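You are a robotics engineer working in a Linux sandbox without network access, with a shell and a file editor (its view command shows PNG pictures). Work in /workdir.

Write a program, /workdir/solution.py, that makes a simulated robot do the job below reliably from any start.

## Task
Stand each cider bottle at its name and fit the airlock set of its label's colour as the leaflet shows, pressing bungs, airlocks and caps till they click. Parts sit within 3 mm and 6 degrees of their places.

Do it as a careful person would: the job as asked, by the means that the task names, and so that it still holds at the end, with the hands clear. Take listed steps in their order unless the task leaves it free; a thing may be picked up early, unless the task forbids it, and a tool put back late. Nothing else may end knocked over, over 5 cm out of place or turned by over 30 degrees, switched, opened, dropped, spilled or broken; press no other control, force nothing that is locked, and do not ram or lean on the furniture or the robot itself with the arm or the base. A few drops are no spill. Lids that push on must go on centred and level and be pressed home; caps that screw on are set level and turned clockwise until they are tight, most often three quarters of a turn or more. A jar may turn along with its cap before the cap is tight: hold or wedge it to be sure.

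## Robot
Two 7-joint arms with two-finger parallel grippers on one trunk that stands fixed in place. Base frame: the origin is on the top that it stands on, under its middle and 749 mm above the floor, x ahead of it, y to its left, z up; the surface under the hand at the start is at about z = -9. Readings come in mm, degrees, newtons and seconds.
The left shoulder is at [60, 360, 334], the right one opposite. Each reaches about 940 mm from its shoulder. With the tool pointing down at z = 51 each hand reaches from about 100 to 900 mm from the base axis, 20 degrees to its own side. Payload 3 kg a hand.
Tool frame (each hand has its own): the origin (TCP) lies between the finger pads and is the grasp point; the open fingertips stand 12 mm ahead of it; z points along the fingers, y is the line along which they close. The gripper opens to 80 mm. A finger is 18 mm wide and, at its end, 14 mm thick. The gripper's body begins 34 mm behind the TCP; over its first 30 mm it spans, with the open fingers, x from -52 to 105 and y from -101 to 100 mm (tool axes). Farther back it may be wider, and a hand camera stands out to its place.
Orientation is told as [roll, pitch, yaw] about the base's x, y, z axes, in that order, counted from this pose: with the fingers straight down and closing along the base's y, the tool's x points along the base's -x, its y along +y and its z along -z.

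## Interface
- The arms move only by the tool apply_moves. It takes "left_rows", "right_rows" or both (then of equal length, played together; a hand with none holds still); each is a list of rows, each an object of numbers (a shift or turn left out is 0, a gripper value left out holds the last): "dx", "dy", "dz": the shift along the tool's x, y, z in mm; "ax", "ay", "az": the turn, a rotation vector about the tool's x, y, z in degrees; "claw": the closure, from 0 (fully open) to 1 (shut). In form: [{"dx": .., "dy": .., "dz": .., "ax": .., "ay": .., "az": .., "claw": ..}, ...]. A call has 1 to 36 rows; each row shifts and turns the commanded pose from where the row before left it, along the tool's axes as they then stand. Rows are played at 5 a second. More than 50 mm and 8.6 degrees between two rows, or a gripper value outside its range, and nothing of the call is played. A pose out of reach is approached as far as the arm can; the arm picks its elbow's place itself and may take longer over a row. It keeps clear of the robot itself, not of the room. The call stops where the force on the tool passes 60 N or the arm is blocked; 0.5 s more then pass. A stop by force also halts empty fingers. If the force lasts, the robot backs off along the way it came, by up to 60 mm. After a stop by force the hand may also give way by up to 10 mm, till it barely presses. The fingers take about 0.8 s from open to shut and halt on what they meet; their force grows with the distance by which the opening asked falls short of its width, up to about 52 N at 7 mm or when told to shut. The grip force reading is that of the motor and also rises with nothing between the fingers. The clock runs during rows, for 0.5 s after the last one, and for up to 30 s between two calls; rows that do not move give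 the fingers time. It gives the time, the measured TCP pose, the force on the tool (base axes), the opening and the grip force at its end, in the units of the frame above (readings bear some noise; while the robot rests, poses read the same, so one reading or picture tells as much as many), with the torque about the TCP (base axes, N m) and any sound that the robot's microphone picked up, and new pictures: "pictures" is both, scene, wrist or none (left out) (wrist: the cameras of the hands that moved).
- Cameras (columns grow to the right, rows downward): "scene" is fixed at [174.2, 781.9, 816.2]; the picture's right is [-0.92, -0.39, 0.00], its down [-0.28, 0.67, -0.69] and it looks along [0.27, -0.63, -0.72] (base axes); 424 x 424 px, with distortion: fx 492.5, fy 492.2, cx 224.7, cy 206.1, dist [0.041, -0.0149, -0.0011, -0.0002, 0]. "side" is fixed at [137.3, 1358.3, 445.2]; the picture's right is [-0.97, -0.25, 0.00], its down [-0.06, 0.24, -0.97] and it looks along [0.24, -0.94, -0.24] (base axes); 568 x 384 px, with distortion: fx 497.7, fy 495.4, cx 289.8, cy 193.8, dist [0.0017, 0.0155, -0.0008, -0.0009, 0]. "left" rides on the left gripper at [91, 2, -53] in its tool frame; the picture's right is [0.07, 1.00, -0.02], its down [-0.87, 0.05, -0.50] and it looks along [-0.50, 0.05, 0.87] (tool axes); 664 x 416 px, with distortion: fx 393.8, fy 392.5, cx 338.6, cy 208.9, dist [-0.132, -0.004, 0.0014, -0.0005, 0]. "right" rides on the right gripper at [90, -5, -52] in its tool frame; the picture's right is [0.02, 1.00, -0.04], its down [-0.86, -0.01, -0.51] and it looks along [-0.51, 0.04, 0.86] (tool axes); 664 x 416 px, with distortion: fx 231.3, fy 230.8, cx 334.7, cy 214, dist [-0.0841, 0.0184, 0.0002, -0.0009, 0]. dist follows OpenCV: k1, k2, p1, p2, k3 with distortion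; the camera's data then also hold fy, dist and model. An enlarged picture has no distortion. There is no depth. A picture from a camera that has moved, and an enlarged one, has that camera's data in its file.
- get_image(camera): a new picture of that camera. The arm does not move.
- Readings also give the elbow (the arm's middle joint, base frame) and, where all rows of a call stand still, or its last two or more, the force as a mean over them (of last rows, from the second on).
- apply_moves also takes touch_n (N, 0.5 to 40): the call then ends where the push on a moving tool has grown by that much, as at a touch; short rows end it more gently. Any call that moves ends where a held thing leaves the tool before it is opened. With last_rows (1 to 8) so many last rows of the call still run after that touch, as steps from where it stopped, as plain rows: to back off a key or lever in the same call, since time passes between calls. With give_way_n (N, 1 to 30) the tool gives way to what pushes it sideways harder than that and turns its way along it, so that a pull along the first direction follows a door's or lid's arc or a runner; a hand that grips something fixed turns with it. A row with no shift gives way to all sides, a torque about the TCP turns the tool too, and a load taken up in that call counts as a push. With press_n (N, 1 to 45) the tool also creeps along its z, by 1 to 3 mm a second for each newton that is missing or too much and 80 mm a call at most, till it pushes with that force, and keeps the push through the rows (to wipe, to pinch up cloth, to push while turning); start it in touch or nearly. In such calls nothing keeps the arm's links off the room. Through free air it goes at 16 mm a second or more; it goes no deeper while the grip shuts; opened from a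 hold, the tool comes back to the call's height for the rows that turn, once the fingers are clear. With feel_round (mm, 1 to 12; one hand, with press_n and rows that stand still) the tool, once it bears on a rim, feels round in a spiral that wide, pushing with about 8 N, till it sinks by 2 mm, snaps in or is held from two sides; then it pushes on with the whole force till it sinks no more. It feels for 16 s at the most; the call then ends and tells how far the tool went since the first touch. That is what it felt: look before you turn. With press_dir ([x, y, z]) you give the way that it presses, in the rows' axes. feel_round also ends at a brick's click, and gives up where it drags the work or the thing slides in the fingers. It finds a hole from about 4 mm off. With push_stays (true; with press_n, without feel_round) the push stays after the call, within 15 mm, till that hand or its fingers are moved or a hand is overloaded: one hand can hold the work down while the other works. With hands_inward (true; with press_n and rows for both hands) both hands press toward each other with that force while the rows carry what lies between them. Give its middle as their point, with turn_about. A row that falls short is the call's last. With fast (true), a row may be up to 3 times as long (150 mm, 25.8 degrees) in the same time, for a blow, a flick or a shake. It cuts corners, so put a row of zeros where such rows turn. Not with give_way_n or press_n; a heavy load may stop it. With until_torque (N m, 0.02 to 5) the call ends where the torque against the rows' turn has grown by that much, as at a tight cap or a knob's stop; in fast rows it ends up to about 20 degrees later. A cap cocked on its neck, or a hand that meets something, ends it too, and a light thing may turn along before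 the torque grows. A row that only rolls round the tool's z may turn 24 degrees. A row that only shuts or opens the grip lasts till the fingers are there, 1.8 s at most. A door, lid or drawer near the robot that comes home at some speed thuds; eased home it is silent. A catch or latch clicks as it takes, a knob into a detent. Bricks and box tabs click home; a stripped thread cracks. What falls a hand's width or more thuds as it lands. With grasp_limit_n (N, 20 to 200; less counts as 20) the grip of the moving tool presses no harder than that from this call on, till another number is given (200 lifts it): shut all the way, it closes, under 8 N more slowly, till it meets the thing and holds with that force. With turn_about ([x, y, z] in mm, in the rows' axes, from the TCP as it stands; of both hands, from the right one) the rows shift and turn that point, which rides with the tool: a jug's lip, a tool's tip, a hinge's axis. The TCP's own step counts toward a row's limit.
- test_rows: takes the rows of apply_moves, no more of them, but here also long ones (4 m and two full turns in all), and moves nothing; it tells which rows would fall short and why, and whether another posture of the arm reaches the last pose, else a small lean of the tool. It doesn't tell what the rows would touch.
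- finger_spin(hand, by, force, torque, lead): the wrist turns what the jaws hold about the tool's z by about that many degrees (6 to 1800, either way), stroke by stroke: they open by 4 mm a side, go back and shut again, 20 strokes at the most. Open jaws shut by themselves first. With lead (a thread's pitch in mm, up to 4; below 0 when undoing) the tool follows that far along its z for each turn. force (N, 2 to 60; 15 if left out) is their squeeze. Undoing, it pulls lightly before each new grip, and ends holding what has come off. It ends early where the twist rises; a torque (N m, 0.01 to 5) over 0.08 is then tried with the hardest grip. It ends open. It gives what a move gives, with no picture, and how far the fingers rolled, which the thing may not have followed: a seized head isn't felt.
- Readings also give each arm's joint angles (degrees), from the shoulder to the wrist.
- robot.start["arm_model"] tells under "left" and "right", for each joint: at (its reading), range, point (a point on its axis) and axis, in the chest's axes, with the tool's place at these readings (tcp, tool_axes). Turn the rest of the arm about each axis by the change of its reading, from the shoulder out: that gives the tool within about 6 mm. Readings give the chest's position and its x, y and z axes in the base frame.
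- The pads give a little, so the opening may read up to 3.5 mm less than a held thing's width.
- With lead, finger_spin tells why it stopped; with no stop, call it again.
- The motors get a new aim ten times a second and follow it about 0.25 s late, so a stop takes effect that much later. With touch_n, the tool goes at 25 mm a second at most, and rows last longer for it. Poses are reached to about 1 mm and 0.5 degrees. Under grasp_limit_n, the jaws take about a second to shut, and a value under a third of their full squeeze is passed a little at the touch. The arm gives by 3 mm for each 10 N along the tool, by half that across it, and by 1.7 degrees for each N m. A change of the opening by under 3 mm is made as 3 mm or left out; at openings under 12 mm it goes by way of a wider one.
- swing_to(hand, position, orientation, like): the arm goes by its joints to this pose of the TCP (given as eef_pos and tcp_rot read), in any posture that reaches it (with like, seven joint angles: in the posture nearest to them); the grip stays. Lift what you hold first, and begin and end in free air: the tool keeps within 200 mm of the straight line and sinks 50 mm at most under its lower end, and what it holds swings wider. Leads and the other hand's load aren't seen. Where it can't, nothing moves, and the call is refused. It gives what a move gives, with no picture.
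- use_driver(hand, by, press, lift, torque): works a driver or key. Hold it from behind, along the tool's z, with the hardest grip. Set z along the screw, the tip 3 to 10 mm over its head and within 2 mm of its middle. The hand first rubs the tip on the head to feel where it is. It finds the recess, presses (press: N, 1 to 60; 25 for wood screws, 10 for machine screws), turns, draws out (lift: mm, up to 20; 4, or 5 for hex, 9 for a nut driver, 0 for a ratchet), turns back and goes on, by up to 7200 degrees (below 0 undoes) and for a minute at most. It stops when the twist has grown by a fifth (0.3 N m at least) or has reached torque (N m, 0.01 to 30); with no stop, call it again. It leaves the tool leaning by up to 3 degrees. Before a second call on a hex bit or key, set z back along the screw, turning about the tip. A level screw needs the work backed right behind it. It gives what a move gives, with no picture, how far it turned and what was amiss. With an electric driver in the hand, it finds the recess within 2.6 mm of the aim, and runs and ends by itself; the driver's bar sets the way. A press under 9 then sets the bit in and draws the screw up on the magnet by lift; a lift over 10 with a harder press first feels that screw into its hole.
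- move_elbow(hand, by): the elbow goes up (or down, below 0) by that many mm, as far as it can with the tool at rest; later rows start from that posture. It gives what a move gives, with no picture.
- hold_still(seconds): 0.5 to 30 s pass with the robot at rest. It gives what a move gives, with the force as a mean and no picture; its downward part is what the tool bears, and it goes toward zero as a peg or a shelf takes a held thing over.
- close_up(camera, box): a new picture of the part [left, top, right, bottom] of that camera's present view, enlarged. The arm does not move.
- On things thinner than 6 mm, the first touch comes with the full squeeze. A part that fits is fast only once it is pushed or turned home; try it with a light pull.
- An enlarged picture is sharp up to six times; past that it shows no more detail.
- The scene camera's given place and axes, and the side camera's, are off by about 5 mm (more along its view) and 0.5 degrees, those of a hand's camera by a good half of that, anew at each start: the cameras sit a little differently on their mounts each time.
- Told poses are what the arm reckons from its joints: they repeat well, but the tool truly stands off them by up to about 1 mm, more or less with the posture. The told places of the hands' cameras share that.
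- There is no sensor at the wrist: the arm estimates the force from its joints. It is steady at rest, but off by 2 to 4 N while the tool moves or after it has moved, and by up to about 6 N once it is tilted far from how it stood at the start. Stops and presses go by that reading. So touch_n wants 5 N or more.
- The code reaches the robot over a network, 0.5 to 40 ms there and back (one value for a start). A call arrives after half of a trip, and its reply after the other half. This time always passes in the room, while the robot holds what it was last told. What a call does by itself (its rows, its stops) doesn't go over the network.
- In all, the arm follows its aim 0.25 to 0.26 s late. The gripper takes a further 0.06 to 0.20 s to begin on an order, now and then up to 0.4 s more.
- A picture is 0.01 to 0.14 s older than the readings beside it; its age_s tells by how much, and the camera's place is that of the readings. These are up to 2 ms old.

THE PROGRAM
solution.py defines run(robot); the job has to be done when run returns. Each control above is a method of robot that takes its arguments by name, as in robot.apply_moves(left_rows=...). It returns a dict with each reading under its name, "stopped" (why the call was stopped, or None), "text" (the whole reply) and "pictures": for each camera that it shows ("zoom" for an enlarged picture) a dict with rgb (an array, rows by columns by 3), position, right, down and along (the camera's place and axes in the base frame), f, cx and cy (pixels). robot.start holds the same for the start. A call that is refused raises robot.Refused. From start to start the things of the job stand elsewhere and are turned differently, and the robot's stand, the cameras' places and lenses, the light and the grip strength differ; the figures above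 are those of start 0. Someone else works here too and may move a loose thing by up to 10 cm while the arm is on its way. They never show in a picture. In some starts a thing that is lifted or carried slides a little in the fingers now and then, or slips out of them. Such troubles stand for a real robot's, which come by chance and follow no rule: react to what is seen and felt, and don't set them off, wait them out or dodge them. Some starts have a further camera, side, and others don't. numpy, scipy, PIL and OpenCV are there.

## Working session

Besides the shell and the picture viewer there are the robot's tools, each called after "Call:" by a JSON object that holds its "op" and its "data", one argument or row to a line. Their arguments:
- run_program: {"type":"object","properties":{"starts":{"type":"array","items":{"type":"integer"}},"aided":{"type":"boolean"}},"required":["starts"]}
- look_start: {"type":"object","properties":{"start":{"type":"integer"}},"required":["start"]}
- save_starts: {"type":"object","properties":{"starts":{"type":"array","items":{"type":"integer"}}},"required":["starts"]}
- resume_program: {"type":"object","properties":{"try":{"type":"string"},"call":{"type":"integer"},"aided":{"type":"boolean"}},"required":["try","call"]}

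Start 0 reads:
t: 0.0
left_eef_pos: [550.9, 262.3, 302.9]
left_tcp_rot: [0.0, 0.0, 0.0]
left_force: [0.0, 0.0, 0.0]
left_wrist_torque: [0.0, 0.0, 0.0]
left_width: 80.1
left_grip_force: 0.0
left_joint angles: [4.7, -6.2, 6.5, 130.2, 0.8, 55.9, 10.7]
left_elbow: [106.9, 346.8, 657.0]
right_eef_pos: [506.5, -218.9, 246.0]
right_tcp_rot: [0.0, 0.1, 0.1]
right_force: [0.0, 0.0, 0.0]
right_wrist_torque: [0.0, 0.0, 0.0]
right_width: 80.1
right_grip_force: 0.0
right_joint angles: [-17.0, -8.1, 34.4, 140.1, 6.3, 46.9, 12.8]
right_elbow: [95.1, -322.2, 655.9]
chest position: [0.2, -0.1, 334.2]
chest axes: [[1.0, 0.0003, 0.0], [-0.0003, 1.0, 0.0], [0.0, 0.0, 1.0]]
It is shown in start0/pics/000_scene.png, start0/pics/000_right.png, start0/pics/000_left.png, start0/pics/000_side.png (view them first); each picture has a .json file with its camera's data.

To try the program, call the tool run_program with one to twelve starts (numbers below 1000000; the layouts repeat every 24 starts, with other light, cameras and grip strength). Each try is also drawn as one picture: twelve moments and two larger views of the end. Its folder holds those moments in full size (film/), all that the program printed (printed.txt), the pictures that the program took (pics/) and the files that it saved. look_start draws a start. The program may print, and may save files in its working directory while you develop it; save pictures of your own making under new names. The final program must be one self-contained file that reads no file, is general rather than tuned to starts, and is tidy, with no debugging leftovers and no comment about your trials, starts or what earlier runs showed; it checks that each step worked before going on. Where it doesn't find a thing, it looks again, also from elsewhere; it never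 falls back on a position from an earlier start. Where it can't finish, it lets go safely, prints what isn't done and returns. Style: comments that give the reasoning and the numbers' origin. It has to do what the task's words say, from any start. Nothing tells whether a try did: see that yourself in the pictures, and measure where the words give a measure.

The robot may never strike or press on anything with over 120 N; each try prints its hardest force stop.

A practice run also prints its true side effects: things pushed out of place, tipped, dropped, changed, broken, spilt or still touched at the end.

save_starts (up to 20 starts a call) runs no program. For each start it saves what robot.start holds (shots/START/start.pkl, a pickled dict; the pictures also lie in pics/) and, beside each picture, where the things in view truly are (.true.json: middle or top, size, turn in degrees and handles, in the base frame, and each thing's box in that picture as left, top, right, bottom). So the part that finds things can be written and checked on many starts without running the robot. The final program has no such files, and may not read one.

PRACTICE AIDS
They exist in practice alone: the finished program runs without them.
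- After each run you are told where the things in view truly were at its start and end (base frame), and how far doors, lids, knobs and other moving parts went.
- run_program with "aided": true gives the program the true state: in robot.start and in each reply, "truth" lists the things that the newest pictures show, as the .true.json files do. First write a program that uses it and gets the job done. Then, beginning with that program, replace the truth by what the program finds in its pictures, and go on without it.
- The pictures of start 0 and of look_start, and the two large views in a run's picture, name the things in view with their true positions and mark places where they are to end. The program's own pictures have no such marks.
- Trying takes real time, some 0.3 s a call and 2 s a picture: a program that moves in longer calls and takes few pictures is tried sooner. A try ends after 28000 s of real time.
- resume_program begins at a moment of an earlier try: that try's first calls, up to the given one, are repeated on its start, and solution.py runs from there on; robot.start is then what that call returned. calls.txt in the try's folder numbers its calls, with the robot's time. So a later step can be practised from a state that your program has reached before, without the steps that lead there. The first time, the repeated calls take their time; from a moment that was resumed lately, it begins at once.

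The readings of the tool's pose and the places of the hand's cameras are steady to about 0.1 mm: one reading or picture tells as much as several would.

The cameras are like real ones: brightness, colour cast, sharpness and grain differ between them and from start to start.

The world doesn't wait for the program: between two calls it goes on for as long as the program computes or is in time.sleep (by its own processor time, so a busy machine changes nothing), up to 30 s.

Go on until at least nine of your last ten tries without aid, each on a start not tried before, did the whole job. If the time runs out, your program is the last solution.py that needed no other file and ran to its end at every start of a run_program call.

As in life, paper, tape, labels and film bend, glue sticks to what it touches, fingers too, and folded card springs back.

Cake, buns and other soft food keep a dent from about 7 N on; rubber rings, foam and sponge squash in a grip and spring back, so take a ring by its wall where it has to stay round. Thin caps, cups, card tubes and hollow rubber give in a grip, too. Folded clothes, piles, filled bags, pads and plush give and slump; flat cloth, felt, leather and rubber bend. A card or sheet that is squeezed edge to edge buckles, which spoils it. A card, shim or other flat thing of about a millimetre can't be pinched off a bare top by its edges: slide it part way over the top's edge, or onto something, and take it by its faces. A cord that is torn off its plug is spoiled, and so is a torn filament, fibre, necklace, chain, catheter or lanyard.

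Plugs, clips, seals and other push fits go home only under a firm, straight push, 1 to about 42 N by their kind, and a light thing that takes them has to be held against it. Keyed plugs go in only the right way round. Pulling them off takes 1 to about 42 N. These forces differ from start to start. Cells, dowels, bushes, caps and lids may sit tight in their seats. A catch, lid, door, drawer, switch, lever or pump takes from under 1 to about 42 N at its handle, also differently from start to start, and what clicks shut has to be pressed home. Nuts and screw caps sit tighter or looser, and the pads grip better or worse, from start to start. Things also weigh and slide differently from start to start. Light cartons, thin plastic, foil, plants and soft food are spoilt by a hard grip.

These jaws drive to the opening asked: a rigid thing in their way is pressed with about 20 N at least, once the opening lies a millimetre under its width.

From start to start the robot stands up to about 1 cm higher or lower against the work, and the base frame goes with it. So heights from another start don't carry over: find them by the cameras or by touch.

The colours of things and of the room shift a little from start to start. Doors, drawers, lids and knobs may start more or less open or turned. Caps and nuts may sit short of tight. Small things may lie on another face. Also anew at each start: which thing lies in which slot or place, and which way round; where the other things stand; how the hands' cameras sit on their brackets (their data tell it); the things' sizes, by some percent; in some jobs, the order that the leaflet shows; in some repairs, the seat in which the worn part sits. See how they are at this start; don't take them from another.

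```bash
cd /workdir; ls -laR . | head -50; cat start0/pics/*.json; nproc; free -g; python3 -c "import cv2, numpy, scipy; print(cv2.__version__, numpy.__version__, scipy.__version__)"; python3 --version
```

```text
.:
total 16
drwxr-xr-x  4 agent agent 4096 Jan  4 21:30 .
drwxr-xr-x 22 root  root  4096 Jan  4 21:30 ..
drwxr-xr-x  2 agent agent 4096 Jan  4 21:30 pics
drwxr-xr-x  3 agent agent 4096 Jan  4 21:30 start0

./pics:
total 8
drwxr-xr-x 2 agent agent 4096 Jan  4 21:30 .
drwxr-xr-x 4 agent agent 4096 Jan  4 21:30 ..

./start0:
total 12
drwxr-xr-x 3 agent agent 4096 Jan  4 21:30 .
drwxr-xr-x 4 agent agent 4096 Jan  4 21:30 ..
drwxr-xr-x 2 agent agent 4096 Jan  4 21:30 pics

./start0/pics:
total 1504
drwxr-xr-x 2 agent agent   4096 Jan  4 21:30 .
drwxr-xr-x 3 agent agent   4096 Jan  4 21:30 ..
-rw-r--r-- 1 agent agent    271 Jan  1  1970 000_left.json
-rw-r--r-- 1 agent agent 350551 Jan  1  1970 000_left.png
-rw-r--r-- 1 agent agent    275 Jan  1  1970 000_right.json
-rw-r--r-- 1 agent agent 427999 Jan  1  1970 000_right.png
-rw-r--r-- 1 agent agent    275 Jan  1  1970 000_scene.json
-rw-r--r-- 1 agent agent 342145 Jan  1  1970 000_scene.png
-rw-r--r-- 1 agent agent    275 Jan  1  1970 000_side.json
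-rw-r--r-- 1 agent agent 388642 Jan  1  1970 000_side.png
{"position": [460.0, 265.1, 356.1], "right": [-0.0738, 0.997, 0.021], "down": [0.8658, 0.0535, 0.4975], "along": [0.4949, 0.0548, -0.8672], "f": 393.8, "cx": 338.6, "cy": 208.9, "fy": 392.5, "dist": [-0.132, -0.004, 0.0014, -0.0005, 0], "model": "radial", "age_s": 0.038}{"position": [417.0, -223.2, 298.0], "right": [-0.0176, 0.999, 0.0411], "down": [0.8621, -0.0056, 0.5067], "along": [0.5063, 0.0443, -0.8612], "f": 231.3, "cx": 334.7, "cy": 214.0, "fy": 230.8, "dist": [-0.0841, 0.0184, 0.0002, -0.0009, 0], "model": "radial", "age_s": 0.026}{"position": [174.2, 781.9, 816.2], "right": [-0.9196, -0.3928, 0.0], "down": [-0.2845, 0.6662, -0.6893], "along": [0.2708, -0.6339, -0.7244], "f": 492.5, "cx": 224.7, "cy": 206.1, "fy": 492.2, "dist": [0.041, -0.0149, -0.0011, -0.0002, 0], "model": "radial", "age_s": 0.033}{"position": [137.3, 1358.3, 445.2], "right": [-0.9692, -0.2463, 0.0], "down": [-0.0601, 0.2365, -0.9698], "along": [0.2389, -0.9399, -0.244], "f": 497.7, "cx": 289.8, "cy": 193.8, "fy": 495.4, "dist": [0.0017, 0.0155, -0.0008, -0.0009, 0], "model": "radial", "age_s": 0.022}2
               total        used        free      shared  buff/cache   available
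Mem:               3           0           3           0           0           3
Swap:              0           0           0
4.12.0 2.3.5 1.16.1
Python 3.13.15
```

View /workdir/start0/pics/000_scene.png

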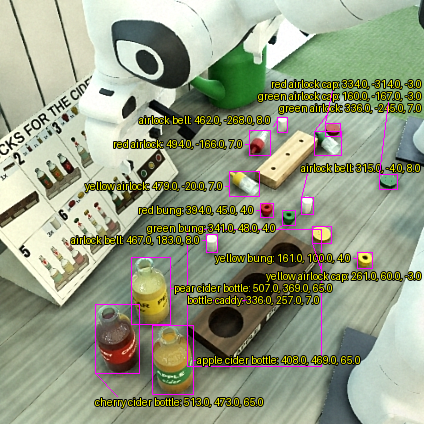

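View /workdir/start0/pics/000_right.png

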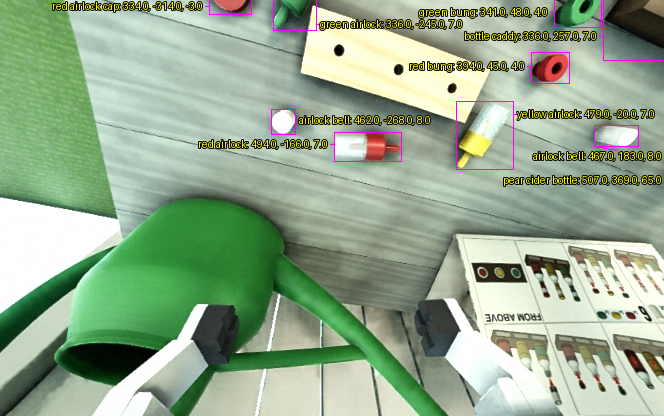

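View /workdir/start0/pics/000_left.png

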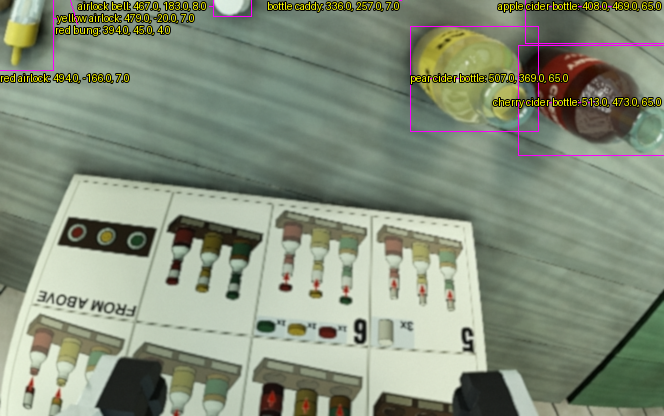

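View /workdir/start0/pics/000_side.png

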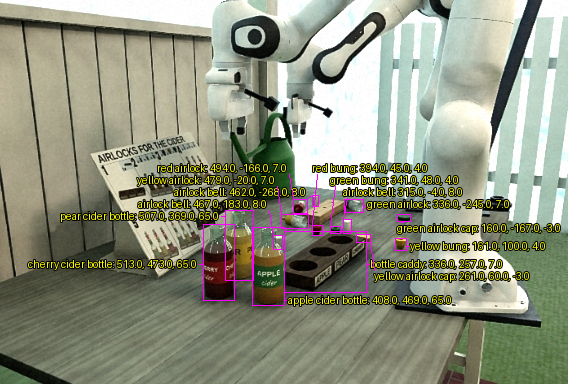

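Call:
{"op": "save_starts", "data": {
  "starts": [0,1,2,3,4,5,6,7,8,9,10,11]
}}

```text
shots/0: start.pkl, pics/000_scene.true.json, pics/000_right.true.json, pics/000_left.true.json, pics/000_side.true.json
shots/1: start.pkl, pics/000_scene.true.json, pics/000_right.true.json, pics/000_left.true.json, pics/000_side.true.json
shots/2: start.pkl, pics/000_scene.true.json, pics/000_right.true.json, pics/000_left.true.json, pics/000_side.true.json
shots/3: start.pkl, pics/000_scene.true.json, pics/000_right.true.json, pics/000_left.true.json, pics/000_side.true.json
start 4: the simulator could not run this start; take another
shots/5: start.pkl, pics/000_scene.true.json, pics/000_right.true.json, pics/000_left.true.json, pics/000_side.true.json
shots/6: start.pkl, pics/000_scene.true.json, pics/000_right.true.json, pics/000_left.true.json, pics/000_side.true.json
shots/7: start.pkl, pics/000_scene.true.json, pics/000_right.true.json, pics/000_left.true.json, pics/000_side.true.json
shots/8: start.pkl, pics/000_scene.true.json, pics/000_right.true.json, pics/000_left.true.json, pics/000_side.true.json
shots/9: start.pkl, pics/000_scene.true.json, pics/000_right.true.json, pics/000_left.true.json, pics/000_side.true.json
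shots/10: start.pkl, pics/000_scene.true.json, pics/000_right.true.json, pics/000_left.true.json, pics/000_side.true.json
shots/11: start.pkl, pics/000_scene.true.json, pics/000_right.true.json, pics/000_left.true.json, pics/000_side.true.json
```

```bash
cd /workdir; ls -R shots/0; cat shots/0/pics/000_scene.true.json; echo; python3 -c "
import pickle
d=pickle.load(open('shots/0/start.pkl','rb'))
for k,v in d.items():
    if k=='pictures':
        for c,p in v.items(): print(c,{a:(b.shape if a=='rgb' else b) for a,b in p.items()})
    else: print(k,repr(v))
"
```

```text
shots/0:
pics
start.pkl

shots/0/pics:
000_left.json
000_left.png
000_left.true.json
000_right.json
000_right.png
000_right.true.json
000_scene.json
000_scene.png
000_scene.true.json
000_side.json
000_side.png
000_side.true.json
{"time_s": 0.0, "things": [{"name": "bottle caddy", "centre": [336.0, 257.0, 7.0], "size": [297.0, 99.0, 32.0], "yaw": -106.0, "tilt": 0, "foot_top_z": [-9.0, 23.0], "box": [187, 229, 321, 366]}, {"name": "apple cider bottle", "centre": [408.0, 469.0, 65.0], "size": [61.0, 61.0, 149.0], "yaw": 79.0, "tilt": 0, "foot_top_z": [-9.0, 140.0], "box": [152, 325, 193, 394]}, {"name": "airlock bell", "centre": [467.0, 183.0, 8.0], "size": [23.0, 23.0, 34.0], "yaw": 66.0, "tilt": 0, "foot_top_z": [-9.0, 25.0], "box": [206, 234, 217, 252]}, {"name": "pear cider bottle", "centre": [507.0, 369.0, 65.0], "size": [61.0, 61.0, 149.0], "yaw": 163.0, "tilt": 0, "foot_top_z": [-9.0, 140.0], "box": [131, 257, 170, 324]}, {"name": "airlock bell", "centre": [315.0, -4.0, 8.0], "size": [23.0, 23.0, 34.0], "yaw": 6.0, "tilt": 0, "foot_top_z": [-9.0, 25.0], "box": [301, 197, 313, 214]}, {"name": "cherry cider bottle", "centre": [513.0, 473.0, 65.0], "size": [61.0, 61.0, 149.0], "yaw": 155.0, "tilt":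 0, "foot_top_z": [-9.0, 140.0], "box": [95, 304, 139, 373]}, {"name": "airlock bell", "centre": [462.0, -268.0, 8.0], "size": [23.0, 23.0, 34.0], "yaw": 161.0, "tilt": 0, "foot_top_z": [-9.0, 25.0], "box": [277, 117, 287, 132]}, {"name": "green bung", "centre": [341.0, 48.0, 4.0], "size": [28.0, 26.0, 26.0], "yaw": 72.0, "tilt": 0, "foot_top_z": [-9.0, 17.0], "box": [282, 210, 295, 225]}, {"name": "green airlock", "centre": [336.0, -245.0, 7.0], "size": [33.0, 33.0, 83.0], "yaw": -36.0, "tilt": 90, "foot_top_z": [-9.0, 24.0], "box": [314, 131, 341, 155]}, {"name": "green airlock cap", "centre": [160.0, -167.0, -3.0], "size": [39.0, 39.0, 12.0], "yaw": 158.0, "tilt": 0, "foot_top_z": [-9.0, 3.0], "box": [379, 174, 397, 189]}, {"name": "yellow bung", "centre": [161.0, 100.0, 4.0], "size": [28.0, 26.0, 26.0], "yaw": 27.0, "tilt": 0, "foot_top_z": [-9.0, 17.0], "box": [357, 252, 372, 268]}, {"name": "yellow airlock", "centre": [479.0, -20.0, 7.0], "size": [33.0, 33.0, 83.0], "yaw": -22.0, "tilt": 90, "foot_top_z": [-9.0, 24.0], "box": [229, 171, 259, 196]}, {"name": "yellow airlock cap", "centre": [261.0, 60.0, -3.0], "size": [39.0, 39.0, 12.0], "yaw": 117.0, "tilt": 0, "foot_top_z": [-9.0, 3.0], "box": [312, 226, 331, 243]}, {"name": "red bung", "centre": [394.0, 45.0, 4.0], "size": [28.0, 26.0, 26.0], "yaw": -124.0, "tilt": 0, "foot_top_z": [-9.0, 17.0], "box": [260, 203, 273, 217]}, {"name": "red airlock", "centre": [494.0, -166.0, 7.0], "size": [33.0, 33.0, 83.0], "yaw": 88.0, "tilt": 90, "foot_top_z": [-9.0, 24.0], "box": [249, 130, 270, 155]}, {"name": "red airlock cap", "centre": [334.0, -314.0, -3.0], "size": [39.0, 39.0, 12.0], "yaw": -109.0, "tilt": 0, "foot_top_z": [-9.0, 3.0], "box": [325, 123, 340, 136]}]}
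stopped None
text 't: 0.0\nleft_eef_pos: [550.9, 262.3, 302.9]\nleft_tcp_rot: [0.0, 0.0, 0.0]\nleft_force: [0.0, 0.0, 0.0]\nleft_wrist_torque: [0.0, 0.0, 0.0]\nleft_width: 80.1\nleft_grip_force: 0.0\nleft_joint angles: [4.7, -6.2, 6.5, 130.2, 0.8, 55.9, 10.7]\nleft_elbow: [106.9, 346.8, 657.0]\nright_eef_pos: [506.5, -218.9, 246.0]\nright_tcp_rot: [0.0, 0.1, 0.1]\nright_force: [0.0, 0.0, 0.0]\nright_wrist_torque: [0.0, 0.0, 0.0]\nright_width: 80.1\nright_grip_force: 0.0\nright_joint angles: [-17.0, -8.1, 34.4, 140.1, 6.3, 46.9, 12.8]\nright_elbow: [95.1, -322.2, 655.9]\nchest position: [0.2, -0.1, 334.2]\nchest axes: [[1.0, 0.0003, 0.0], [-0.0003, 1.0, 0.0], [0.0, 0.0, 1.0]]'
t 0.0
left_eef_pos [550.9, 262.3, 302.9]
left_tcp_rot [0.0, 0.0, 0.0]
left_force [0.0, 0.0, 0.0]
left_wrist_torque [0.0, 0.0, 0.0]
left_width 80.1
left_grip_force 0.0
left_joint angles [4.7, -6.2, 6.5, 130.2, 0.8, 55.9, 10.7]
left_elbow [106.9, 346.8, 657.0]
right_eef_pos [506.5, -218.9, 246.0]
right_tcp_rot [0.0, 0.1, 0.1]
right_force [0.0, 0.0, 0.0]
right_wrist_torque [0.0, 0.0, 0.0]
right_width 80.1
right_grip_force 0.0
right_joint angles [-17.0, -8.1, 34.4, 140.1, 6.3, 46.9, 12.8]
right_elbow [95.1, -322.2, 655.9]
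chest position [0.2, -0.1, 334.2]
chest axes [[1.0, 0.0003, 0.0], [-0.0003, 1.0, 0.0], [0.0, 0.0, 1.0]]
scene {'position': array([174.2, 781.9, 816.2]), 'right': array([-0.9196, -0.3928,  0.    ]), 'down': array([-0.2845,  0.6662, -0.6893]), 'along': array([ 0.2708, -0.6339, -0.7244]), 'f': 492.5, 'cx': 224.7, 'cy': 206.1, 'fy': 492.2, 'dist': array([ 0.041 , -0.0149, -0.0011, -0.0002,  0.    ]), 'model': 'radial', 'age_s': 0.033, 'rgb': (424, 424, 3)}
right {'position': array([ 417. , -223.2,  298. ]), 'right': array([-0.0176,  0.999 ,  0.0411]), 'down': array([ 0.8621, -0.0056,  0.5067]), 'along': array([ 0.5063,  0.0443, -0.8612]), 'f': 231.3, 'cx': 334.7, 'cy': 214.0, 'fy': 230.8, 'dist': array([-0.0841,  0.0184,  0.0002, -0.0009,  0.    ]), 'model': 'radial', 'age_s': 0.026, 'rgb': (416, 664, 3)}
left {'position': array([460. , 265.1, 356.1]), 'right': array([-0.0738,  0.997 ,  0.021 ]), 'down': array([0.8658, 0.0535, 0.4975]), 'along': array([ 0.4949,  0.0548, -0.8672]), 'f': 393.8, 'cx': 338.6, 'cy': 208.9, 'fy': 392.5, 'dist': array([-0.132 , -0.004 ,  0.0014, -0.0005,  0.    ]), 'model': 'radial', 'age_s': 0.038, 'rgb': (416, 664, 3)}
side {'position': array([ 137.3, 1358.3,  445.2]), 'right': array([-0.9692, -0.2463,  0.    ]), 'down': array([-0.0601,  0.2365, -0.9698]), 'along': array([ 0.2389, -0.9399, -0.244 ]), 'f': 497.7, 'cx': 289.8, 'cy': 193.8, 'fy': 495.4, 'dist': array([ 0.0017,  0.0155, -0.0008, -0.0009,  0.    ]), 'model': 'radial', 'age_s': 0.022, 'rgb': (384, 568, 3)}
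arm_model {'left': {'at': [4.66, -6.16, 6.5, 130.22, 0.84, 55.91, 10.66], 'range': [[-164.0, 164.0], [-99.0, 99.0], [-164.0, 164.0], [6.0, 174.0], [-164.0, 164.0], [-33.0, 179.0], [-209.0, 119.0]], 'point': [[60.0, 360.0, 0.0], [60.0, 360.0, 0.0], [26.2, 362.8, 314.2], [106.7, 346.8, 323.0], [464.4, 278.3, 176.1], [464.4, 278.3, 176.1], [550.9, 262.1, 69.1]], 'axis': [[0.0, 0.0, -1.0], [0.0812, 0.9967, 0.0], [0.107, -0.0087, -0.9942], [0.1929, 0.9811, 0.0122], [-0.8139, 0.153, 0.5606], [0.1848, 0.9828, 0.0], [0.0001, -0.0001, 1.0]], 'slides': [False, False, False, False, False, False, False], 'tcp': [550.9, 262.1, -30.9], 'tool_axes': [[-1.0, -0.0001, 0.0001], [-0.0001, 1.0, 0.0001], [-0.0001, 0.0001, -1.0]]}, 'right': {'at': [-17.0, -8.12, 34.42, 140.11, 6.3, 46.87, 12.76], 'range': [[-164.0, 164.0], [-99.0, 99.0], [-164.0, 164.0], [6.0, 174.0], [-164.0, 164.0], [-33.0, 179.0], [-209.0, 119.0]], 'point': [[60.0, -360.0, 0.0], [60.0, -360.0, 0.0], [17.3, -346.9, 312.9], [95.4, -322.1, 322.5], [421.0, -238.6, 119.3], [421.0, -238.6, 119.3], [506.6, -219.1, 12.1]], 'axis': [[0.0, 0.0, 1.0], [0.2924, 0.9563, 0.0], [-0.1351, 0.0413, 0.99], [-0.2939, 0.9525, -0.0798], [0.7105, 0.1618, -0.6848], [-0.222, 0.9751, 0.0001], [-0.0016, -0.0002, -1.0]], 'slides': [False, False, False, False, False, False, False], 'tcp': [506.5, -219.1, -87.9], 'tool_axes': [[-1.0, -0.0012, 0.0016], [-0.0012, 1.0, -0.0002], [-0.0016, -0.0002, -1.0]]}}
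```

Call:
{"op": "save_starts", "data": {
  "starts": [12,13,14,15,16,17,18,19,20,21,22,23,28]
}}

```text
shots/12: start.pkl, pics/000_scene.true.json, pics/000_right.true.json, pics/000_left.true.json, pics/000_side.true.json
shots/13: start.pkl, pics/000_scene.true.json, pics/000_right.true.json, pics/000_left.true.json, pics/000_side.true.json
shots/14: start.pkl, pics/000_scene.true.json, pics/000_right.true.json, pics/000_left.true.json, pics/000_side.true.json
shots/15: start.pkl, pics/000_scene.true.json, pics/000_right.true.json, pics/000_left.true.json, pics/000_side.true.json
shots/16: start.pkl, pics/000_scene.true.json, pics/000_right.true.json, pics/000_left.true.json, pics/000_side.true.json
shots/17: start.pkl, pics/000_scene.true.json, pics/000_right.true.json, pics/000_left.true.json, pics/000_side.true.json
shots/18: start.pkl, pics/000_scene.true.json, pics/000_right.true.json, pics/000_left.true.json, pics/000_side.true.json
shots/19: start.pkl, pics/000_scene.true.json, pics/000_right.true.json, pics/000_left.true.json, pics/000_side.true.json
shots/20: start.pkl, pics/000_scene.true.json, pics/000_right.true.json, pics/000_left.true.json, pics/000_side.true.json
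shots/21: start.pkl, pics/000_scene.true.json, pics/000_right.true.json, pics/000_left.true.json, pics/000_side.true.json
shots/22: start.pkl, pics/000_scene.true.json, pics/000_right.true.json, pics/000_left.true.json, pics/000_side.true.json
shots/23: start.pkl, pics/000_scene.true.json, pics/000_right.true.json, pics/000_left.true.json, pics/000_side.true.json
start 28: the simulator could not run this start; take another
```

```bash
cd /workdir; mkdir -p tools view; cat > tools/ls_truth.py <<'E'
import json,glob,sys,pickle
for s in sorted(int(p.split('/')[1]) for p in glob.glob('shots/*')):
    th={}
    for f in glob.glob(f'shots/{s}/pics/*.true.json'):
        for t in json.load(open(f))['things']:
            th[(t['name'],tuple(t.get('centre',t.get('top'))))]=t
    d=pickle.load(open(f'shots/{s}/start.pkl','rb'))
    print('== start',s,d['left_eef_pos'],d['right_eef_pos'],{c:(p['rgb'].shape[:2],p['f'],list(map(int,p['position']))) for c,p in d['pictures'].items()})
    for k in sorted(th):
        t=th[k]; print('   ',t['name'],t['centre'],t['size'],t['yaw'],t['tilt'],t['foot_top_z'],{a:b for a,b in t.items() if a not in('name','centre','size','yaw','tilt','foot_top_z','box')})
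E
python3 tools/ls_truth.py > view/truth.txt; head -110 view/truth.txt; grep == view/truth.txt
```

```text
== start 0 [550.9, 262.3, 302.9] [506.5, -218.9, 246.0] {'scene': ((424, 424), 492.5, [174, 781, 816]), 'right': ((416, 664), 231.3, [417, -223, 298]), 'left': ((416, 664), 393.8, [460, 265, 356]), 'side': ((384, 568), 497.7, [137, 1358, 445])}
    airlock bell [315.0, -4.0, 8.0] [23.0, 23.0, 34.0] 6.0 0 [-9.0, 25.0] {}
    airlock bell [462.0, -268.0, 8.0] [23.0, 23.0, 34.0] 161.0 0 [-9.0, 25.0] {}
    airlock bell [467.0, 183.0, 8.0] [23.0, 23.0, 34.0] 66.0 0 [-9.0, 25.0] {}
    apple cider bottle [408.0, 469.0, 65.0] [61.0, 61.0, 149.0] 79.0 0 [-9.0, 140.0] {}
    bottle caddy [336.0, 257.0, 7.0] [297.0, 99.0, 32.0] -106.0 0 [-9.0, 23.0] {}
    cherry cider bottle [513.0, 473.0, 65.0] [61.0, 61.0, 149.0] 155.0 0 [-9.0, 140.0] {}
    green airlock [336.0, -245.0, 7.0] [33.0, 33.0, 83.0] -36.0 90 [-9.0, 24.0] {}
    green airlock cap [160.0, -167.0, -3.0] [39.0, 39.0, 12.0] 158.0 0 [-9.0, 3.0] {}
    green bung [341.0, 48.0, 4.0] [28.0, 26.0, 26.0] 72.0 0 [-9.0, 17.0] {}
    pear cider bottle [507.0, 369.0, 65.0] [61.0, 61.0, 149.0] 163.0 0 [-9.0, 140.0] {}
    red airlock [494.0, -166.0, 7.0] [33.0, 33.0, 83.0] 88.0 90 [-9.0, 24.0] {}
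    red airlock cap [334.0, -314.0, -3.0] [39.0, 39.0, 12.0] -109.0 0 [-9.0, 3.0] {}
    red bung [394.0, 45.0, 4.0] [28.0, 26.0, 26.0] -124.0 0 [-9.0, 17.0] {}
    yellow airlock [479.0, -20.0, 7.0] [33.0, 33.0, 83.0] -22.0 90 [-9.0, 24.0] {}
    yellow airlock cap [261.0, 60.0, -3.0] [39.0, 39.0, 12.0] 117.0 0 [-9.0, 3.0] {}
    yellow bung [161.0, 100.0, 4.0] [28.0, 26.0, 26.0] 27.0 0 [-9.0, 17.0] {}
== start 1 [676.9, 174.4, 318.3] [520.1, -342.7, 306.8] {'scene': ((424, 424), 404.1, [248, -723, 686]), 'right': ((416, 664), 279.6, [427, -347, 356]), 'left': ((416, 664), 275.1, [585, 171, 369]), 'side': ((384, 568), 502.6, [244, 1259, 606])}
    airlock bell [178.0, -122.0, 16.0] [22.0, 22.0, 33.0] -101.0 0 [-1.0, 32.0] {}
    airlock bell [219.0, -225.0, 16.0] [22.0, 22.0, 33.0] -117.0 0 [-1.0, 32.0] {}
    airlock bell [495.0, 67.0, 16.0] [22.0, 22.0, 33.0] 104.0 0 [-1.0, 32.0] {}
    apple cider bottle [328.0, 431.0, 73.0] [61.0, 61.0, 147.0] -54.0 0 [-1.0, 146.0] {}
    bottle caddy [232.0, 139.0, 15.0] [294.0, 98.0, 31.0] -96.0 0 [-1.0, 30.0] {}
    cherry cider bottle [254.0, 475.0, 73.0] [61.0, 61.0, 147.0] 75.0 0 [-1.0, 146.0] {}
    green airlock [473.0, -321.0, 15.0] [32.0, 32.0, 82.0] -158.0 90 [-1.0, 31.0] {}
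    green airlock cap [342.0, -220.0, 5.0] [39.0, 39.0, 12.0] -68.0 0 [-1.0, 11.0] {}
    green bung [347.0, -98.0, 12.0] [27.0, 26.0, 26.0] -111.0 0 [-1.0, 24.0] {}
    pear cider bottle [526.0, 333.0, 73.0] [61.0, 61.0, 147.0] -71.0 0 [-1.0, 146.0] {}
    red airlock [519.0, -238.0, 15.0] [32.0, 32.0, 82.0] -45.0 90 [-1.0, 31.0] {}
    red airlock cap [138.0, -215.0, 5.0] [39.0, 39.0, 12.0] -146.0 0 [-1.0, 11.0] {}
    red bung [454.0, 16.0, 12.0] [27.0, 26.0, 26.0] -130.0 0 [-1.0, 24.0] {}
    yellow airlock [483.0, -132.0, 15.0] [32.0, 32.0, 82.0] 70.0 90 [-1.0, 31.0] {}
    yellow airlock cap [286.0, -367.0, 5.0] [39.0, 39.0, 12.0] -120.0 0 [-1.0, 11.0] {}
    yellow bung [340.0, 93.0, 12.0] [27.0, 26.0, 26.0] 158.0 0 [-1.0, 24.0] {}
== start 2 [524.7, 220.2, 294.8] [544.1, -253.7, 305.7] {'scene': ((424, 424), 418.7, [269, 704, 828]), 'right': ((416, 664), 246.8, [453, -249, 354]), 'left': ((416, 664), 289.6, [429, 219, 348]), 'side': ((384, 568), 512.7, [211, 1255, 528])}
    airlock bell [389.0, 35.0, 15.0] [22.0, 22.0, 33.0] -81.0 0 [-1.0, 32.0] {}
    airlock bell [550.0, 267.0, 15.0] [22.0, 22.0, 33.0] -164.0 0 [-1.0, 32.0] {}
    airlock bell [567.0, -93.0, 15.0] [22.0, 22.0, 33.0] -81.0 0 [-1.0, 32.0] {}
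    apple cider bottle [227.0, 301.0, 72.0] [60.0, 60.0, 146.0] 97.0 0 [-1.0, 145.0] {}
    bottle caddy [196.0, 151.0, 14.0] [292.0, 97.0, 31.0] -174.0 0 [-1.0, 30.0] {}
    cherry cider bottle [400.0, 211.0, 72.0] [60.0, 60.0, 146.0] -99.0 0 [-1.0, 145.0] {}
    green airlock [325.0, -430.0, 15.0] [32.0, 32.0, 82.0] 24.0 90 [-1.0, 31.0] {}
    green airlock cap [300.0, -200.0, 5.0] [39.0, 39.0, 12.0] 103.0 0 [-1.0, 11.0] {}
    green bung [364.0, -121.0, 11.0] [27.0, 26.0, 25.0] -56.0 0 [-1.0, 24.0] {}
    pear cider bottle [350.0, 423.0, 72.0] [60.0, 60.0, 146.0] -104.0 0 [-1.0, 145.0] {}
    red airlock [370.0, -235.0, 15.0] [32.0, 32.0, 82.0] 36.0 90 [-1.0, 31.0] {}
    red airlock cap [91.0, -228.0, 5.0] [39.0, 39.0, 12.0] -160.0 0 [-1.0, 11.0] {}
    red bung [221.0, -197.0, 11.0] [27.0, 26.0, 25.0] -107.0 0 [-1.0, 24.0] {}
    yellow airlock [443.0, -67.0, 15.0] [32.0, 32.0, 82.0] -22.0 90 [-1.0, 31.0] {}
    yellow airlock cap [236.0, -309.0, 5.0] [39.0, 39.0, 12.0] -95.0 0 [-1.0, 11.0] {}
    yellow bung [242.0, -127.0, 11.0] [27.0, 26.0, 25.0] 115.0 0 [-1.0, 24.0] {}
== start 3 [680.5, 116.8, 327.6] [544.2, -384.2, 323.6] {'scene': ((424, 424), 577.9, [762, 927, 1128]), 'right': ((416, 664), 245.6, [455, -384, 375]), 'left': ((416, 664), 222.7, [590, 114, 376]), 'side': ((384, 568), 430.4, [216, -818, 558])}
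    airlock bell [91.0, -111.0, 13.0] [22.0, 22.0, 32.0] 15.0 0 [-4.0, 29.0] {}
    airlock bell [191.0, 38.0, 13.0] [22.0, 22.0, 32.0] 86.0 0 [-4.0, 29.0] {}
    airlock bell [406.0, -3.0, 13.0] [22.0, 22.0, 32.0] -31.0 0 [-4.0, 29.0] {}
    apple cider bottle [295.0, 514.0, 68.0] [59.0, 59.0, 142.0] 154.0 0 [-4.0, 139.0] {}
    bottle caddy [283.0, 86.0, 12.0] [285.0, 95.0, 30.0] -92.0 0 [-4.0, 27.0] {}
    cherry cider bottle [311.0, 351.0, 68.0] [59.0, 59.0, 142.0] 9.0 0 [-4.0, 139.0] {}
    green airlock [500.0, -258.0, 12.0] [31.0, 31.0, 80.0] -68.0 90 [-4.0, 28.0] {}
    green airlock cap [197.0, -229.0, 2.0] [38.0, 38.0, 11.0] 121.0 0 [-4.0, 8.0] {}
    green bung [118.0, -44.0, 9.0] [27.0, 25.0, 25.0] 107.0 0 [-4.0, 21.0] {}
    pear cider bottle [511.0, 376.0, 68.0] [59.0, 59.0, 142.0] -167.0 0 [-4.0, 139.0] {}
    red airlock [368.0, -117.0, 12.0] [31.0, 31.0, 80.0] 66.0 90 [-4.0, 28.0] {}
    red airlock cap [286.0, -241.0, 2.0] [38.0, 38.0, 11.0] -115.0 0 [-4.0, 8.0] {}
    red bung [252.0, -170.0, 9.0] [27.0, 25.0, 25.0] -160.0 0 [-4.0, 21.0] {}
    yellow airlock [500.0, -68.0, 12.0] [31.0, 31.0, 80.0] -120.0 90 [-4.0, 28.0] {}
    yellow airlock cap [304.0, -332.0, 2.0] [38.0, 38.0, 11.0] -140.0 0 [-4.0, 8.0] {}
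    yellow bung [409.0, 132.0, 9.0] [27.0, 25.0, 25.0] 131.0 0 [-4.0, 21.0] {}
== start 5 [575.0, 194.0, 336.2] [493.3, -266.0, 261.2] {'scene': ((424, 424), 457.7, [393, 732, 881]), 'right': ((416, 664), 268.0, [406, -271, 312]), 'left': ((416, 664), 314.7, [491, 198, 386]), 'side': ((384, 568), 481.5, [145, 1006, 384])}
    airlock bell [381.0, -121.0, 9.0] [22.0, 22.0, 33.0] -6.0 0 [-7.0, 26.0] {}
    airlock bell [408.0, -166.0, 9.0] [22.0, 22.0, 33.0] -78.0 0 [-7.0, 26.0] {}
    airlock bell [469.0, 40.0, 9.0] [22.0, 22.0, 33.0] -84.0 0 [-7.0, 26.0] {}
    apple cider bottle [355.0, 469.0, 66.0] [60.0, 60.0, 146.0] -44.0 0 [-7.0, 139.0] {}
    bottle caddy [254.0, 175.0, 8.0] [293.0, 98.0, 31.0] -7.0 0 [-7.0, 24.0] {}
    cherry cider bottle [438.0, 365.0, 66.0] [60.0, 60.0, 146.0] 164.0 0 [-7.0, 139.0] {}
    green airlock [480.0, -379.0, 9.0] [32.0, 32.0, 82.0] -155.0 90 [-7.0, 25.0] {}
    green airlock cap [249.0, -221.0, -2.0] [39.0, 39.0, 12.0] 44.0 0 [-7.0, 4.0] {}
    green bung [170.0, -238.0, 5.0] [27.0, 26.0, 25.0] 2.0 0 [-7.0, 18.0] {}
    pear cider bottle [236.0, 421.0, 66.0] [60.0, 60.0, 146.0] -27.0 0 [-7.0, 139.0] {}
    red airlock [374.0, -261.0, 9.0] [32.0, 32.0, 82.0] -93.0 90 [-7.0, 25.0] {}
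    red airlock cap [66.0, -220.0, -2.0] [39.0, 39.0, 12.0] 124.0 0 [-7.0, 4.0] {}
    red bung [415.0, 275.0, 5.0] [27.0, 26.0, 25.0] -50.0 0 [-7.0, 18.0] {}
    yellow airlock [543.0, -90.0, 41.0] [32.0, 32.0, 82.0] -163.0 0 [0.0, 82.0] {}
    yellow airlock cap [357.0, -433.0, -2.0] [39.0, 39.0, 12.0] -126.0 0 [-7.0, 4.0] {}
    yellow bung [268.0, 0.0, 5.0] [27.0, 26.0, 25.0] -176.0 0 [-7.0, 18.0] {}
== start 6 [644.2, 176.2, 303.2] [590.5, -328.5, 342.7] {'scene': ((424, 424), 532.9, [357, 977, 693]), 'right': ((416, 664), 280.3, [503, -330, 394]), 'left': ((416, 664), 220.6, [559, 173, 352]), 'side': ((384, 568), 357.0, [104, -94, 1170])}
    airlock bell [341.0, -369.0, 16.0] [21.0, 21.0, 32.0] 112.0 0 [0.0, 32.0] {}
    airlock bell [408.0, -22.0, 16.0] [21.0, 21.0, 32.0] 124.0 0 [0.0, 32.0] {}
    airlock bell [437.0, -75.0, 16.0] [21.0, 21.0, 32.0] 71.0 0 [0.0, 32.0] {}
    apple cider bottle [209.0, 395.0, 70.0] [58.0, 58.0, 141.0] 66.0 0 [0.0, 140.0] {}
    bottle caddy [184.0, 136.0, 15.0] [281.0, 94.0, 30.0] 96.0 0 [0.0, 30.0] {}
    cherry cider bottle [489.0, 512.0, 70.0] [58.0, 58.0, 141.0] -133.0 0 [0.0, 140.0] {}
    green airlock [363.0, -305.0, 47.0] [31.0, 31.0, 79.0] 16.0 0 [7.0, 86.0] {}
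    green airlock cap [88.0, -138.0, 5.0] [37.0, 37.0, 11.0] 106.0 0 [0.0, 11.0] {}
    green bung [282.0, -101.0, 12.0] [26.0, 25.0, 24.0] 145.0 0 [0.0, 24.0] {}
    pear cider bottle [456.0, 431.0, 70.0] [58.0, 58.0, 141.0] 0.0 0 [0.0, 140.0] {}
    red airlock [487.0, -210.0, 15.0] [31.0, 31.0, 79.0] 80.0 90 [0.0, 31.0] {}
    red airlock cap [355.0, -85.0, 5.0] [37.0, 37.0, 11.0] 164.0 0 [0.0, 11.0] {}
    red bung [330.0, 63.0, 12.0] [26.0, 25.0, 24.0] 51.0 0 [0.0, 24.0] {}
    yellow airlock [555.0, -91.0, 15.0] [31.0, 31.0, 79.0] 22.0 90 [0.0, 31.0] {}
    yellow airlock cap [198.0, -275.0, 5.0] [37.0, 37.0, 11.0] 68.0 0 [0.0, 11.0] {}
    yellow bung [152.0, -191.0, 12.0] [26.0, 25.0, 24.0] -81.0 0 [0.0, 24.0] {}
== start 7 [522.9, 157.6, 329.8] [573.3, -360.3, 240.8] {'scene': ((424, 424), 445.6, [310, 831, 854]), 'right': ((416, 664), 256.7, [481, -364, 292]), 'left': ((416, 664), 246.8, [438, 161, 378]), 'side': ((384, 568), 408.2, [-104, -36, 1102])}
    airlock bell [148.0, 68.0, 10.0] [21.0, 21.0, 32.0] -132.0 0 [-6.0, 25.0] {}
    airlock bell [316.0, -18.0, 10.0] [21.0, 21.0, 32.0] 98.0 0 [-6.0, 25.0] {}
    airlock bell [409.0, -13.0, 10.0] [21.0, 21.0, 32.0] 18.0 0 [-6.0, 25.0] {}
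    apple cider bottle [347.0, 509.0, 63.0] [57.0, 57.0, 139.0] -34.0 0 [-6.0, 133.0] {}
    bottle caddy [394.0, 66.0, 9.0] [278.0, 93.0, 30.0] -4.0 0 [-6.0, 24.0] {}
    cherry cider bottle [149.0, 261.0, 63.0] [57.0, 57.0, 139.0] 4.0 0 [-6.0, 133.0] {}
    green airlock [375.0, -331.0, 9.0] [31.0, 31.0, 78.0] -46.0 90 [-6.0, 25.0] {}
== start 0 [550.9, 262.3, 302.9] [506.5, -218.9, 246.0] {'scene': ((424, 424), 492.5, [174, 781, 816]), 'right': ((416, 664), 231.3, [417, -223, 298]), 'left': ((416, 664), 393.8, [460, 265, 356]), 'side': ((384, 568), 497.7, [137, 1358, 445])}
== start 1 [676.9, 174.4, 318.3] [520.1, -342.7, 306.8] {'scene': ((424, 424), 404.1, [248, -723, 686]), 'right': ((416, 664), 279.6, [427, -347, 356]), 'left': ((416, 664), 275.1, [585, 171, 369]), 'side': ((384, 568), 502.6, [244, 1259, 606])}
== start 2 [524.7, 220.2, 294.8] [544.1, -253.7, 305.7] {'scene': ((424, 424), 418.7, [269, 704, 828]), 'right': ((416, 664), 246.8, [453, -249, 354]), 'left': ((416, 664), 289.6, [429, 219, 348]), 'side': ((384, 568), 512.7, [211, 1255, 528])}
== start 3 [680.5, 116.8, 327.6] [544.2, -384.2, 323.6] {'scene': ((424, 424), 577.9, [762, 927, 1128]), 'right': ((416, 664), 245.6, [455, -384, 375]), 'left': ((416, 664), 222.7, [590, 114, 376]), 'side': ((384, 568), 430.4, [216, -818, 558])}
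== start 5 [575.0, 194.0, 336.2] [493.3, -266.0, 261.2] {'scene': ((424, 424), 457.7, [393, 732, 881]), 'right': ((416, 664), 268.0, [406, -271, 312]), 'left': ((416, 664), 314.7, [491, 198, 386]), 'side': ((384, 568), 481.5, [145, 1006, 384])}
== start 6 [644.2, 176.2, 303.2] [590.5, -328.5, 342.7] {'scene': ((424, 424), 532.9, [357, 977, 693]), 'right': ((416, 664), 280.3, [503, -330, 394]), 'left': ((416, 664), 220.6, [559, 173, 352]), 'side': ((384, 568), 357.0, [104, -94, 1170])}
== start 7 [522.9, 157.6, 329.8] [573.3, -360.3, 240.8] {'scene': ((424, 424), 445.6, [310, 831, 854]), 'right': ((416, 664), 256.7, [481, -364, 292]), 'left': ((416, 664), 246.8, [438, 161, 378]), 'side': ((384, 568), 408.2, [-104, -36, 1102])}
== start 8 [461.4, 244.8, 307.2] [599.9, -108.5, 327.6] {'scene': ((424, 424), 431.5, [267, 847, 920]), 'right': ((416, 664), 305.0, [505, -111, 379]), 'left': ((416, 664), 282.9, [368, 251, 359]), 'side': ((384, 568), 507.7, [-48, 108, 1486])}
== start 9 [553.3, 83.3, 292.7] [506.2, -441.2, 271.2] {'scene': ((424, 424), 449.9, [228, 859, 743]), 'right': ((416, 664), 256.3, [421, -443, 321]), 'left': ((416, 664), 241.2, [464, 79, 345]), 'side': ((384, 568), 500.2, [761, 894, 419])}
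== start 10 [528.8, 414.0, 271.0] [613.8, -128.9, 254.0] {'scene': ((424, 424), 552.6, [164, 893, 935]), 'right': ((416, 664), 236.2, [524, -132, 307]), 'left': ((416, 664), 277.6, [435, 413, 323]), 'side': ((384, 568), 391.2, [-39, -58, 1176])}
== start 11 [536.6, 145.4, 286.6] [516.2, -304.8, 308.5] {'scene': ((424, 424), 543.4, [184, 1004, 405]), 'right': ((416, 664), 279.6, [427, -308, 357]), 'left': ((416, 664), 289.2, [444, 150, 337]), 'side': ((384, 568), 436.4, [698, -812, 404])}
== start 12 [555.2, -72.3, 332.5] [404.9, -548.5, 254.3] {'scene': ((424, 424), 566.5, [-461, -1473, 1054]), 'right': ((416, 664), 252.9, [315, -543, 308]), 'left': ((416, 664), 263.4, [469, -73, 380]), 'side': ((384, 568), 399.3, [-61, -1015, 554])}
== start 13 [480.9, 246.7, 288.4] [648.2, -228.6, 288.5] {'scene': ((424, 424), 471.9, [282, -770, 667]), 'right': ((416, 664), 279.8, [563, -229, 338]), 'left': ((416, 664), 233.8, [397, 252, 336]), 'side': ((384, 568), 492.7, [533, -1524, 756])}
== start 14 [516.2, 300.4, 243.9] [539.7, -243.3, 340.9] {'scene': ((424, 424), 577.9, [213, 1078, 1014]), 'right': ((416, 664), 258.1, [450, -240, 388]), 'left': ((416, 664), 229.0, [426, 304, 295]), 'side': ((384, 568), 507.7, [189, 1673, 769])}
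== start 15 [529.6, 125.2, 314.1] [526.6, -300.1, 263.8] {'scene': ((424, 424), 589.5, [674, 1102, 892]), 'right': ((416, 664), 264.0, [436, -297, 315]), 'left': ((416, 664), 284.5, [435, 122, 367]), 'side': ((384, 568), 450.0, [146, -767, 447])}
== start 16 [616.5, 289.3, 265.7] [495.6, -156.7, 348.1] {'scene': ((424, 424), 510.6, [361, 1012, 745]), 'right': ((416, 664), 271.3, [410, -162, 397]), 'left': ((416, 664), 269.0, [522, 287, 318]), 'side': ((384, 568), 319.0, [67, -2, 1165])}
== start 17 [648.4, 221.2, 248.6] [610.1, -235.6, 268.1] {'scene': ((424, 424), 407.8, [215, 884, 807]), 'right': ((416, 664), 292.5, [519, -240, 318]), 'left': ((416, 664), 225.6, [557, 225, 300]), 'side': ((384, 568), 507.7, [459, 1426, 499])}
== start 18 [560.3, -71.1, 268.5] [437.6, -509.5, 326.2] {'scene': ((424, 424), 418.7, [116, -925, 848]), 'right': ((416, 664), 290.1, [344, -508, 379]), 'left': ((416, 664), 285.5, [473, -64, 321]), 'side': ((384, 568), 502.6, [-310, -1773, 632])}
== start 19 [506.5, 251.5, 262.5] [566.0, -193.6, 317.3] {'scene': ((424, 424), 511.1, [177, 968, 653]), 'right': ((416, 664), 236.2, [481, -190, 366]), 'left': ((416, 664), 242.4, [420, 247, 316]), 'side': ((384, 568), 483.4, [633, -759, 343])}
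== start 20 [494.4, 442.6, 323.7] [654.9, -124.8, 307.8] {'scene': ((424, 424), 388.4, [424, -727, 661]), 'right': ((416, 664), 267.3, [566, -118, 355]), 'left': ((416, 664), 304.0, [405, 445, 372]), 'side': ((384, 568), 466.9, [80, 1060, 478])}
== start 21 [595.4, -85.6, 341.0] [443.0, -486.3, 265.5] {'scene': ((424, 424), 438.3, [60, -832, 769]), 'right': ((416, 664), 261.1, [354, -483, 313]), 'left': ((416, 664), 289.7, [503, -81, 394]), 'side': ((384, 568), 450.0, [692, 729, 548])}
== start 22 [585.3, 216.7, 236.9] [452.8, -267.4, 320.9] {'scene': ((424, 424), 427.2, [148, -690, 690]), 'right': ((416, 664), 254.7, [357, -272, 374]), 'left': ((416, 664), 316.0, [500, 214, 286]), 'side': ((384, 568), 502.6, [261, -1532, 701])}
== start 23 [489.1, 219.2, 277.7] [547.0, -254.4, 249.2] {'scene': ((424, 424), 572.2, [222, 1151, 882]), 'right': ((416, 664), 231.8, [460, -257, 301]), 'left': ((416, 664), 240.8, [400, 224, 327]), 'side': ((384, 568), 503.4, [824, 808, 511])}
```

```bash
cd /workdir; cat > tools/mont.py <<'E'
import pickle,sys,numpy as np,cv2
cam=sys.argv[1]; ss=list(map(int,sys.argv[3:])); n=int(sys.argv[2])
ims=[]
for s in ss:
    d=pickle.load(open(f'shots/{s}/start.pkl','rb'))
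    im=d['pictures'][cam]['rgb'][:,:,::-1].copy()
    cv2.putText(im,str(s),(5,20),0,0.7,(0,0,255),2)
    ims.append(im)
h=max(i.shape[0] for i in ims);w=max(i.shape[1] for i in ims)
R=(len(ims)+n-1)//n
M=np.zeros((R*h,n*w,3),np.uint8)
for i,im in enumerate(ims): M[i//n*h:i//n*h+im.shape[0],i%n*w:i%n*w+im.shape[1]]=im
cv2.imwrite(f'view/m_{cam}.png',M)
E
python3 tools/mont.py scene 4 0 1 2 3 5 6 7 8 9 10 11 12
```

```text
(no output)
```

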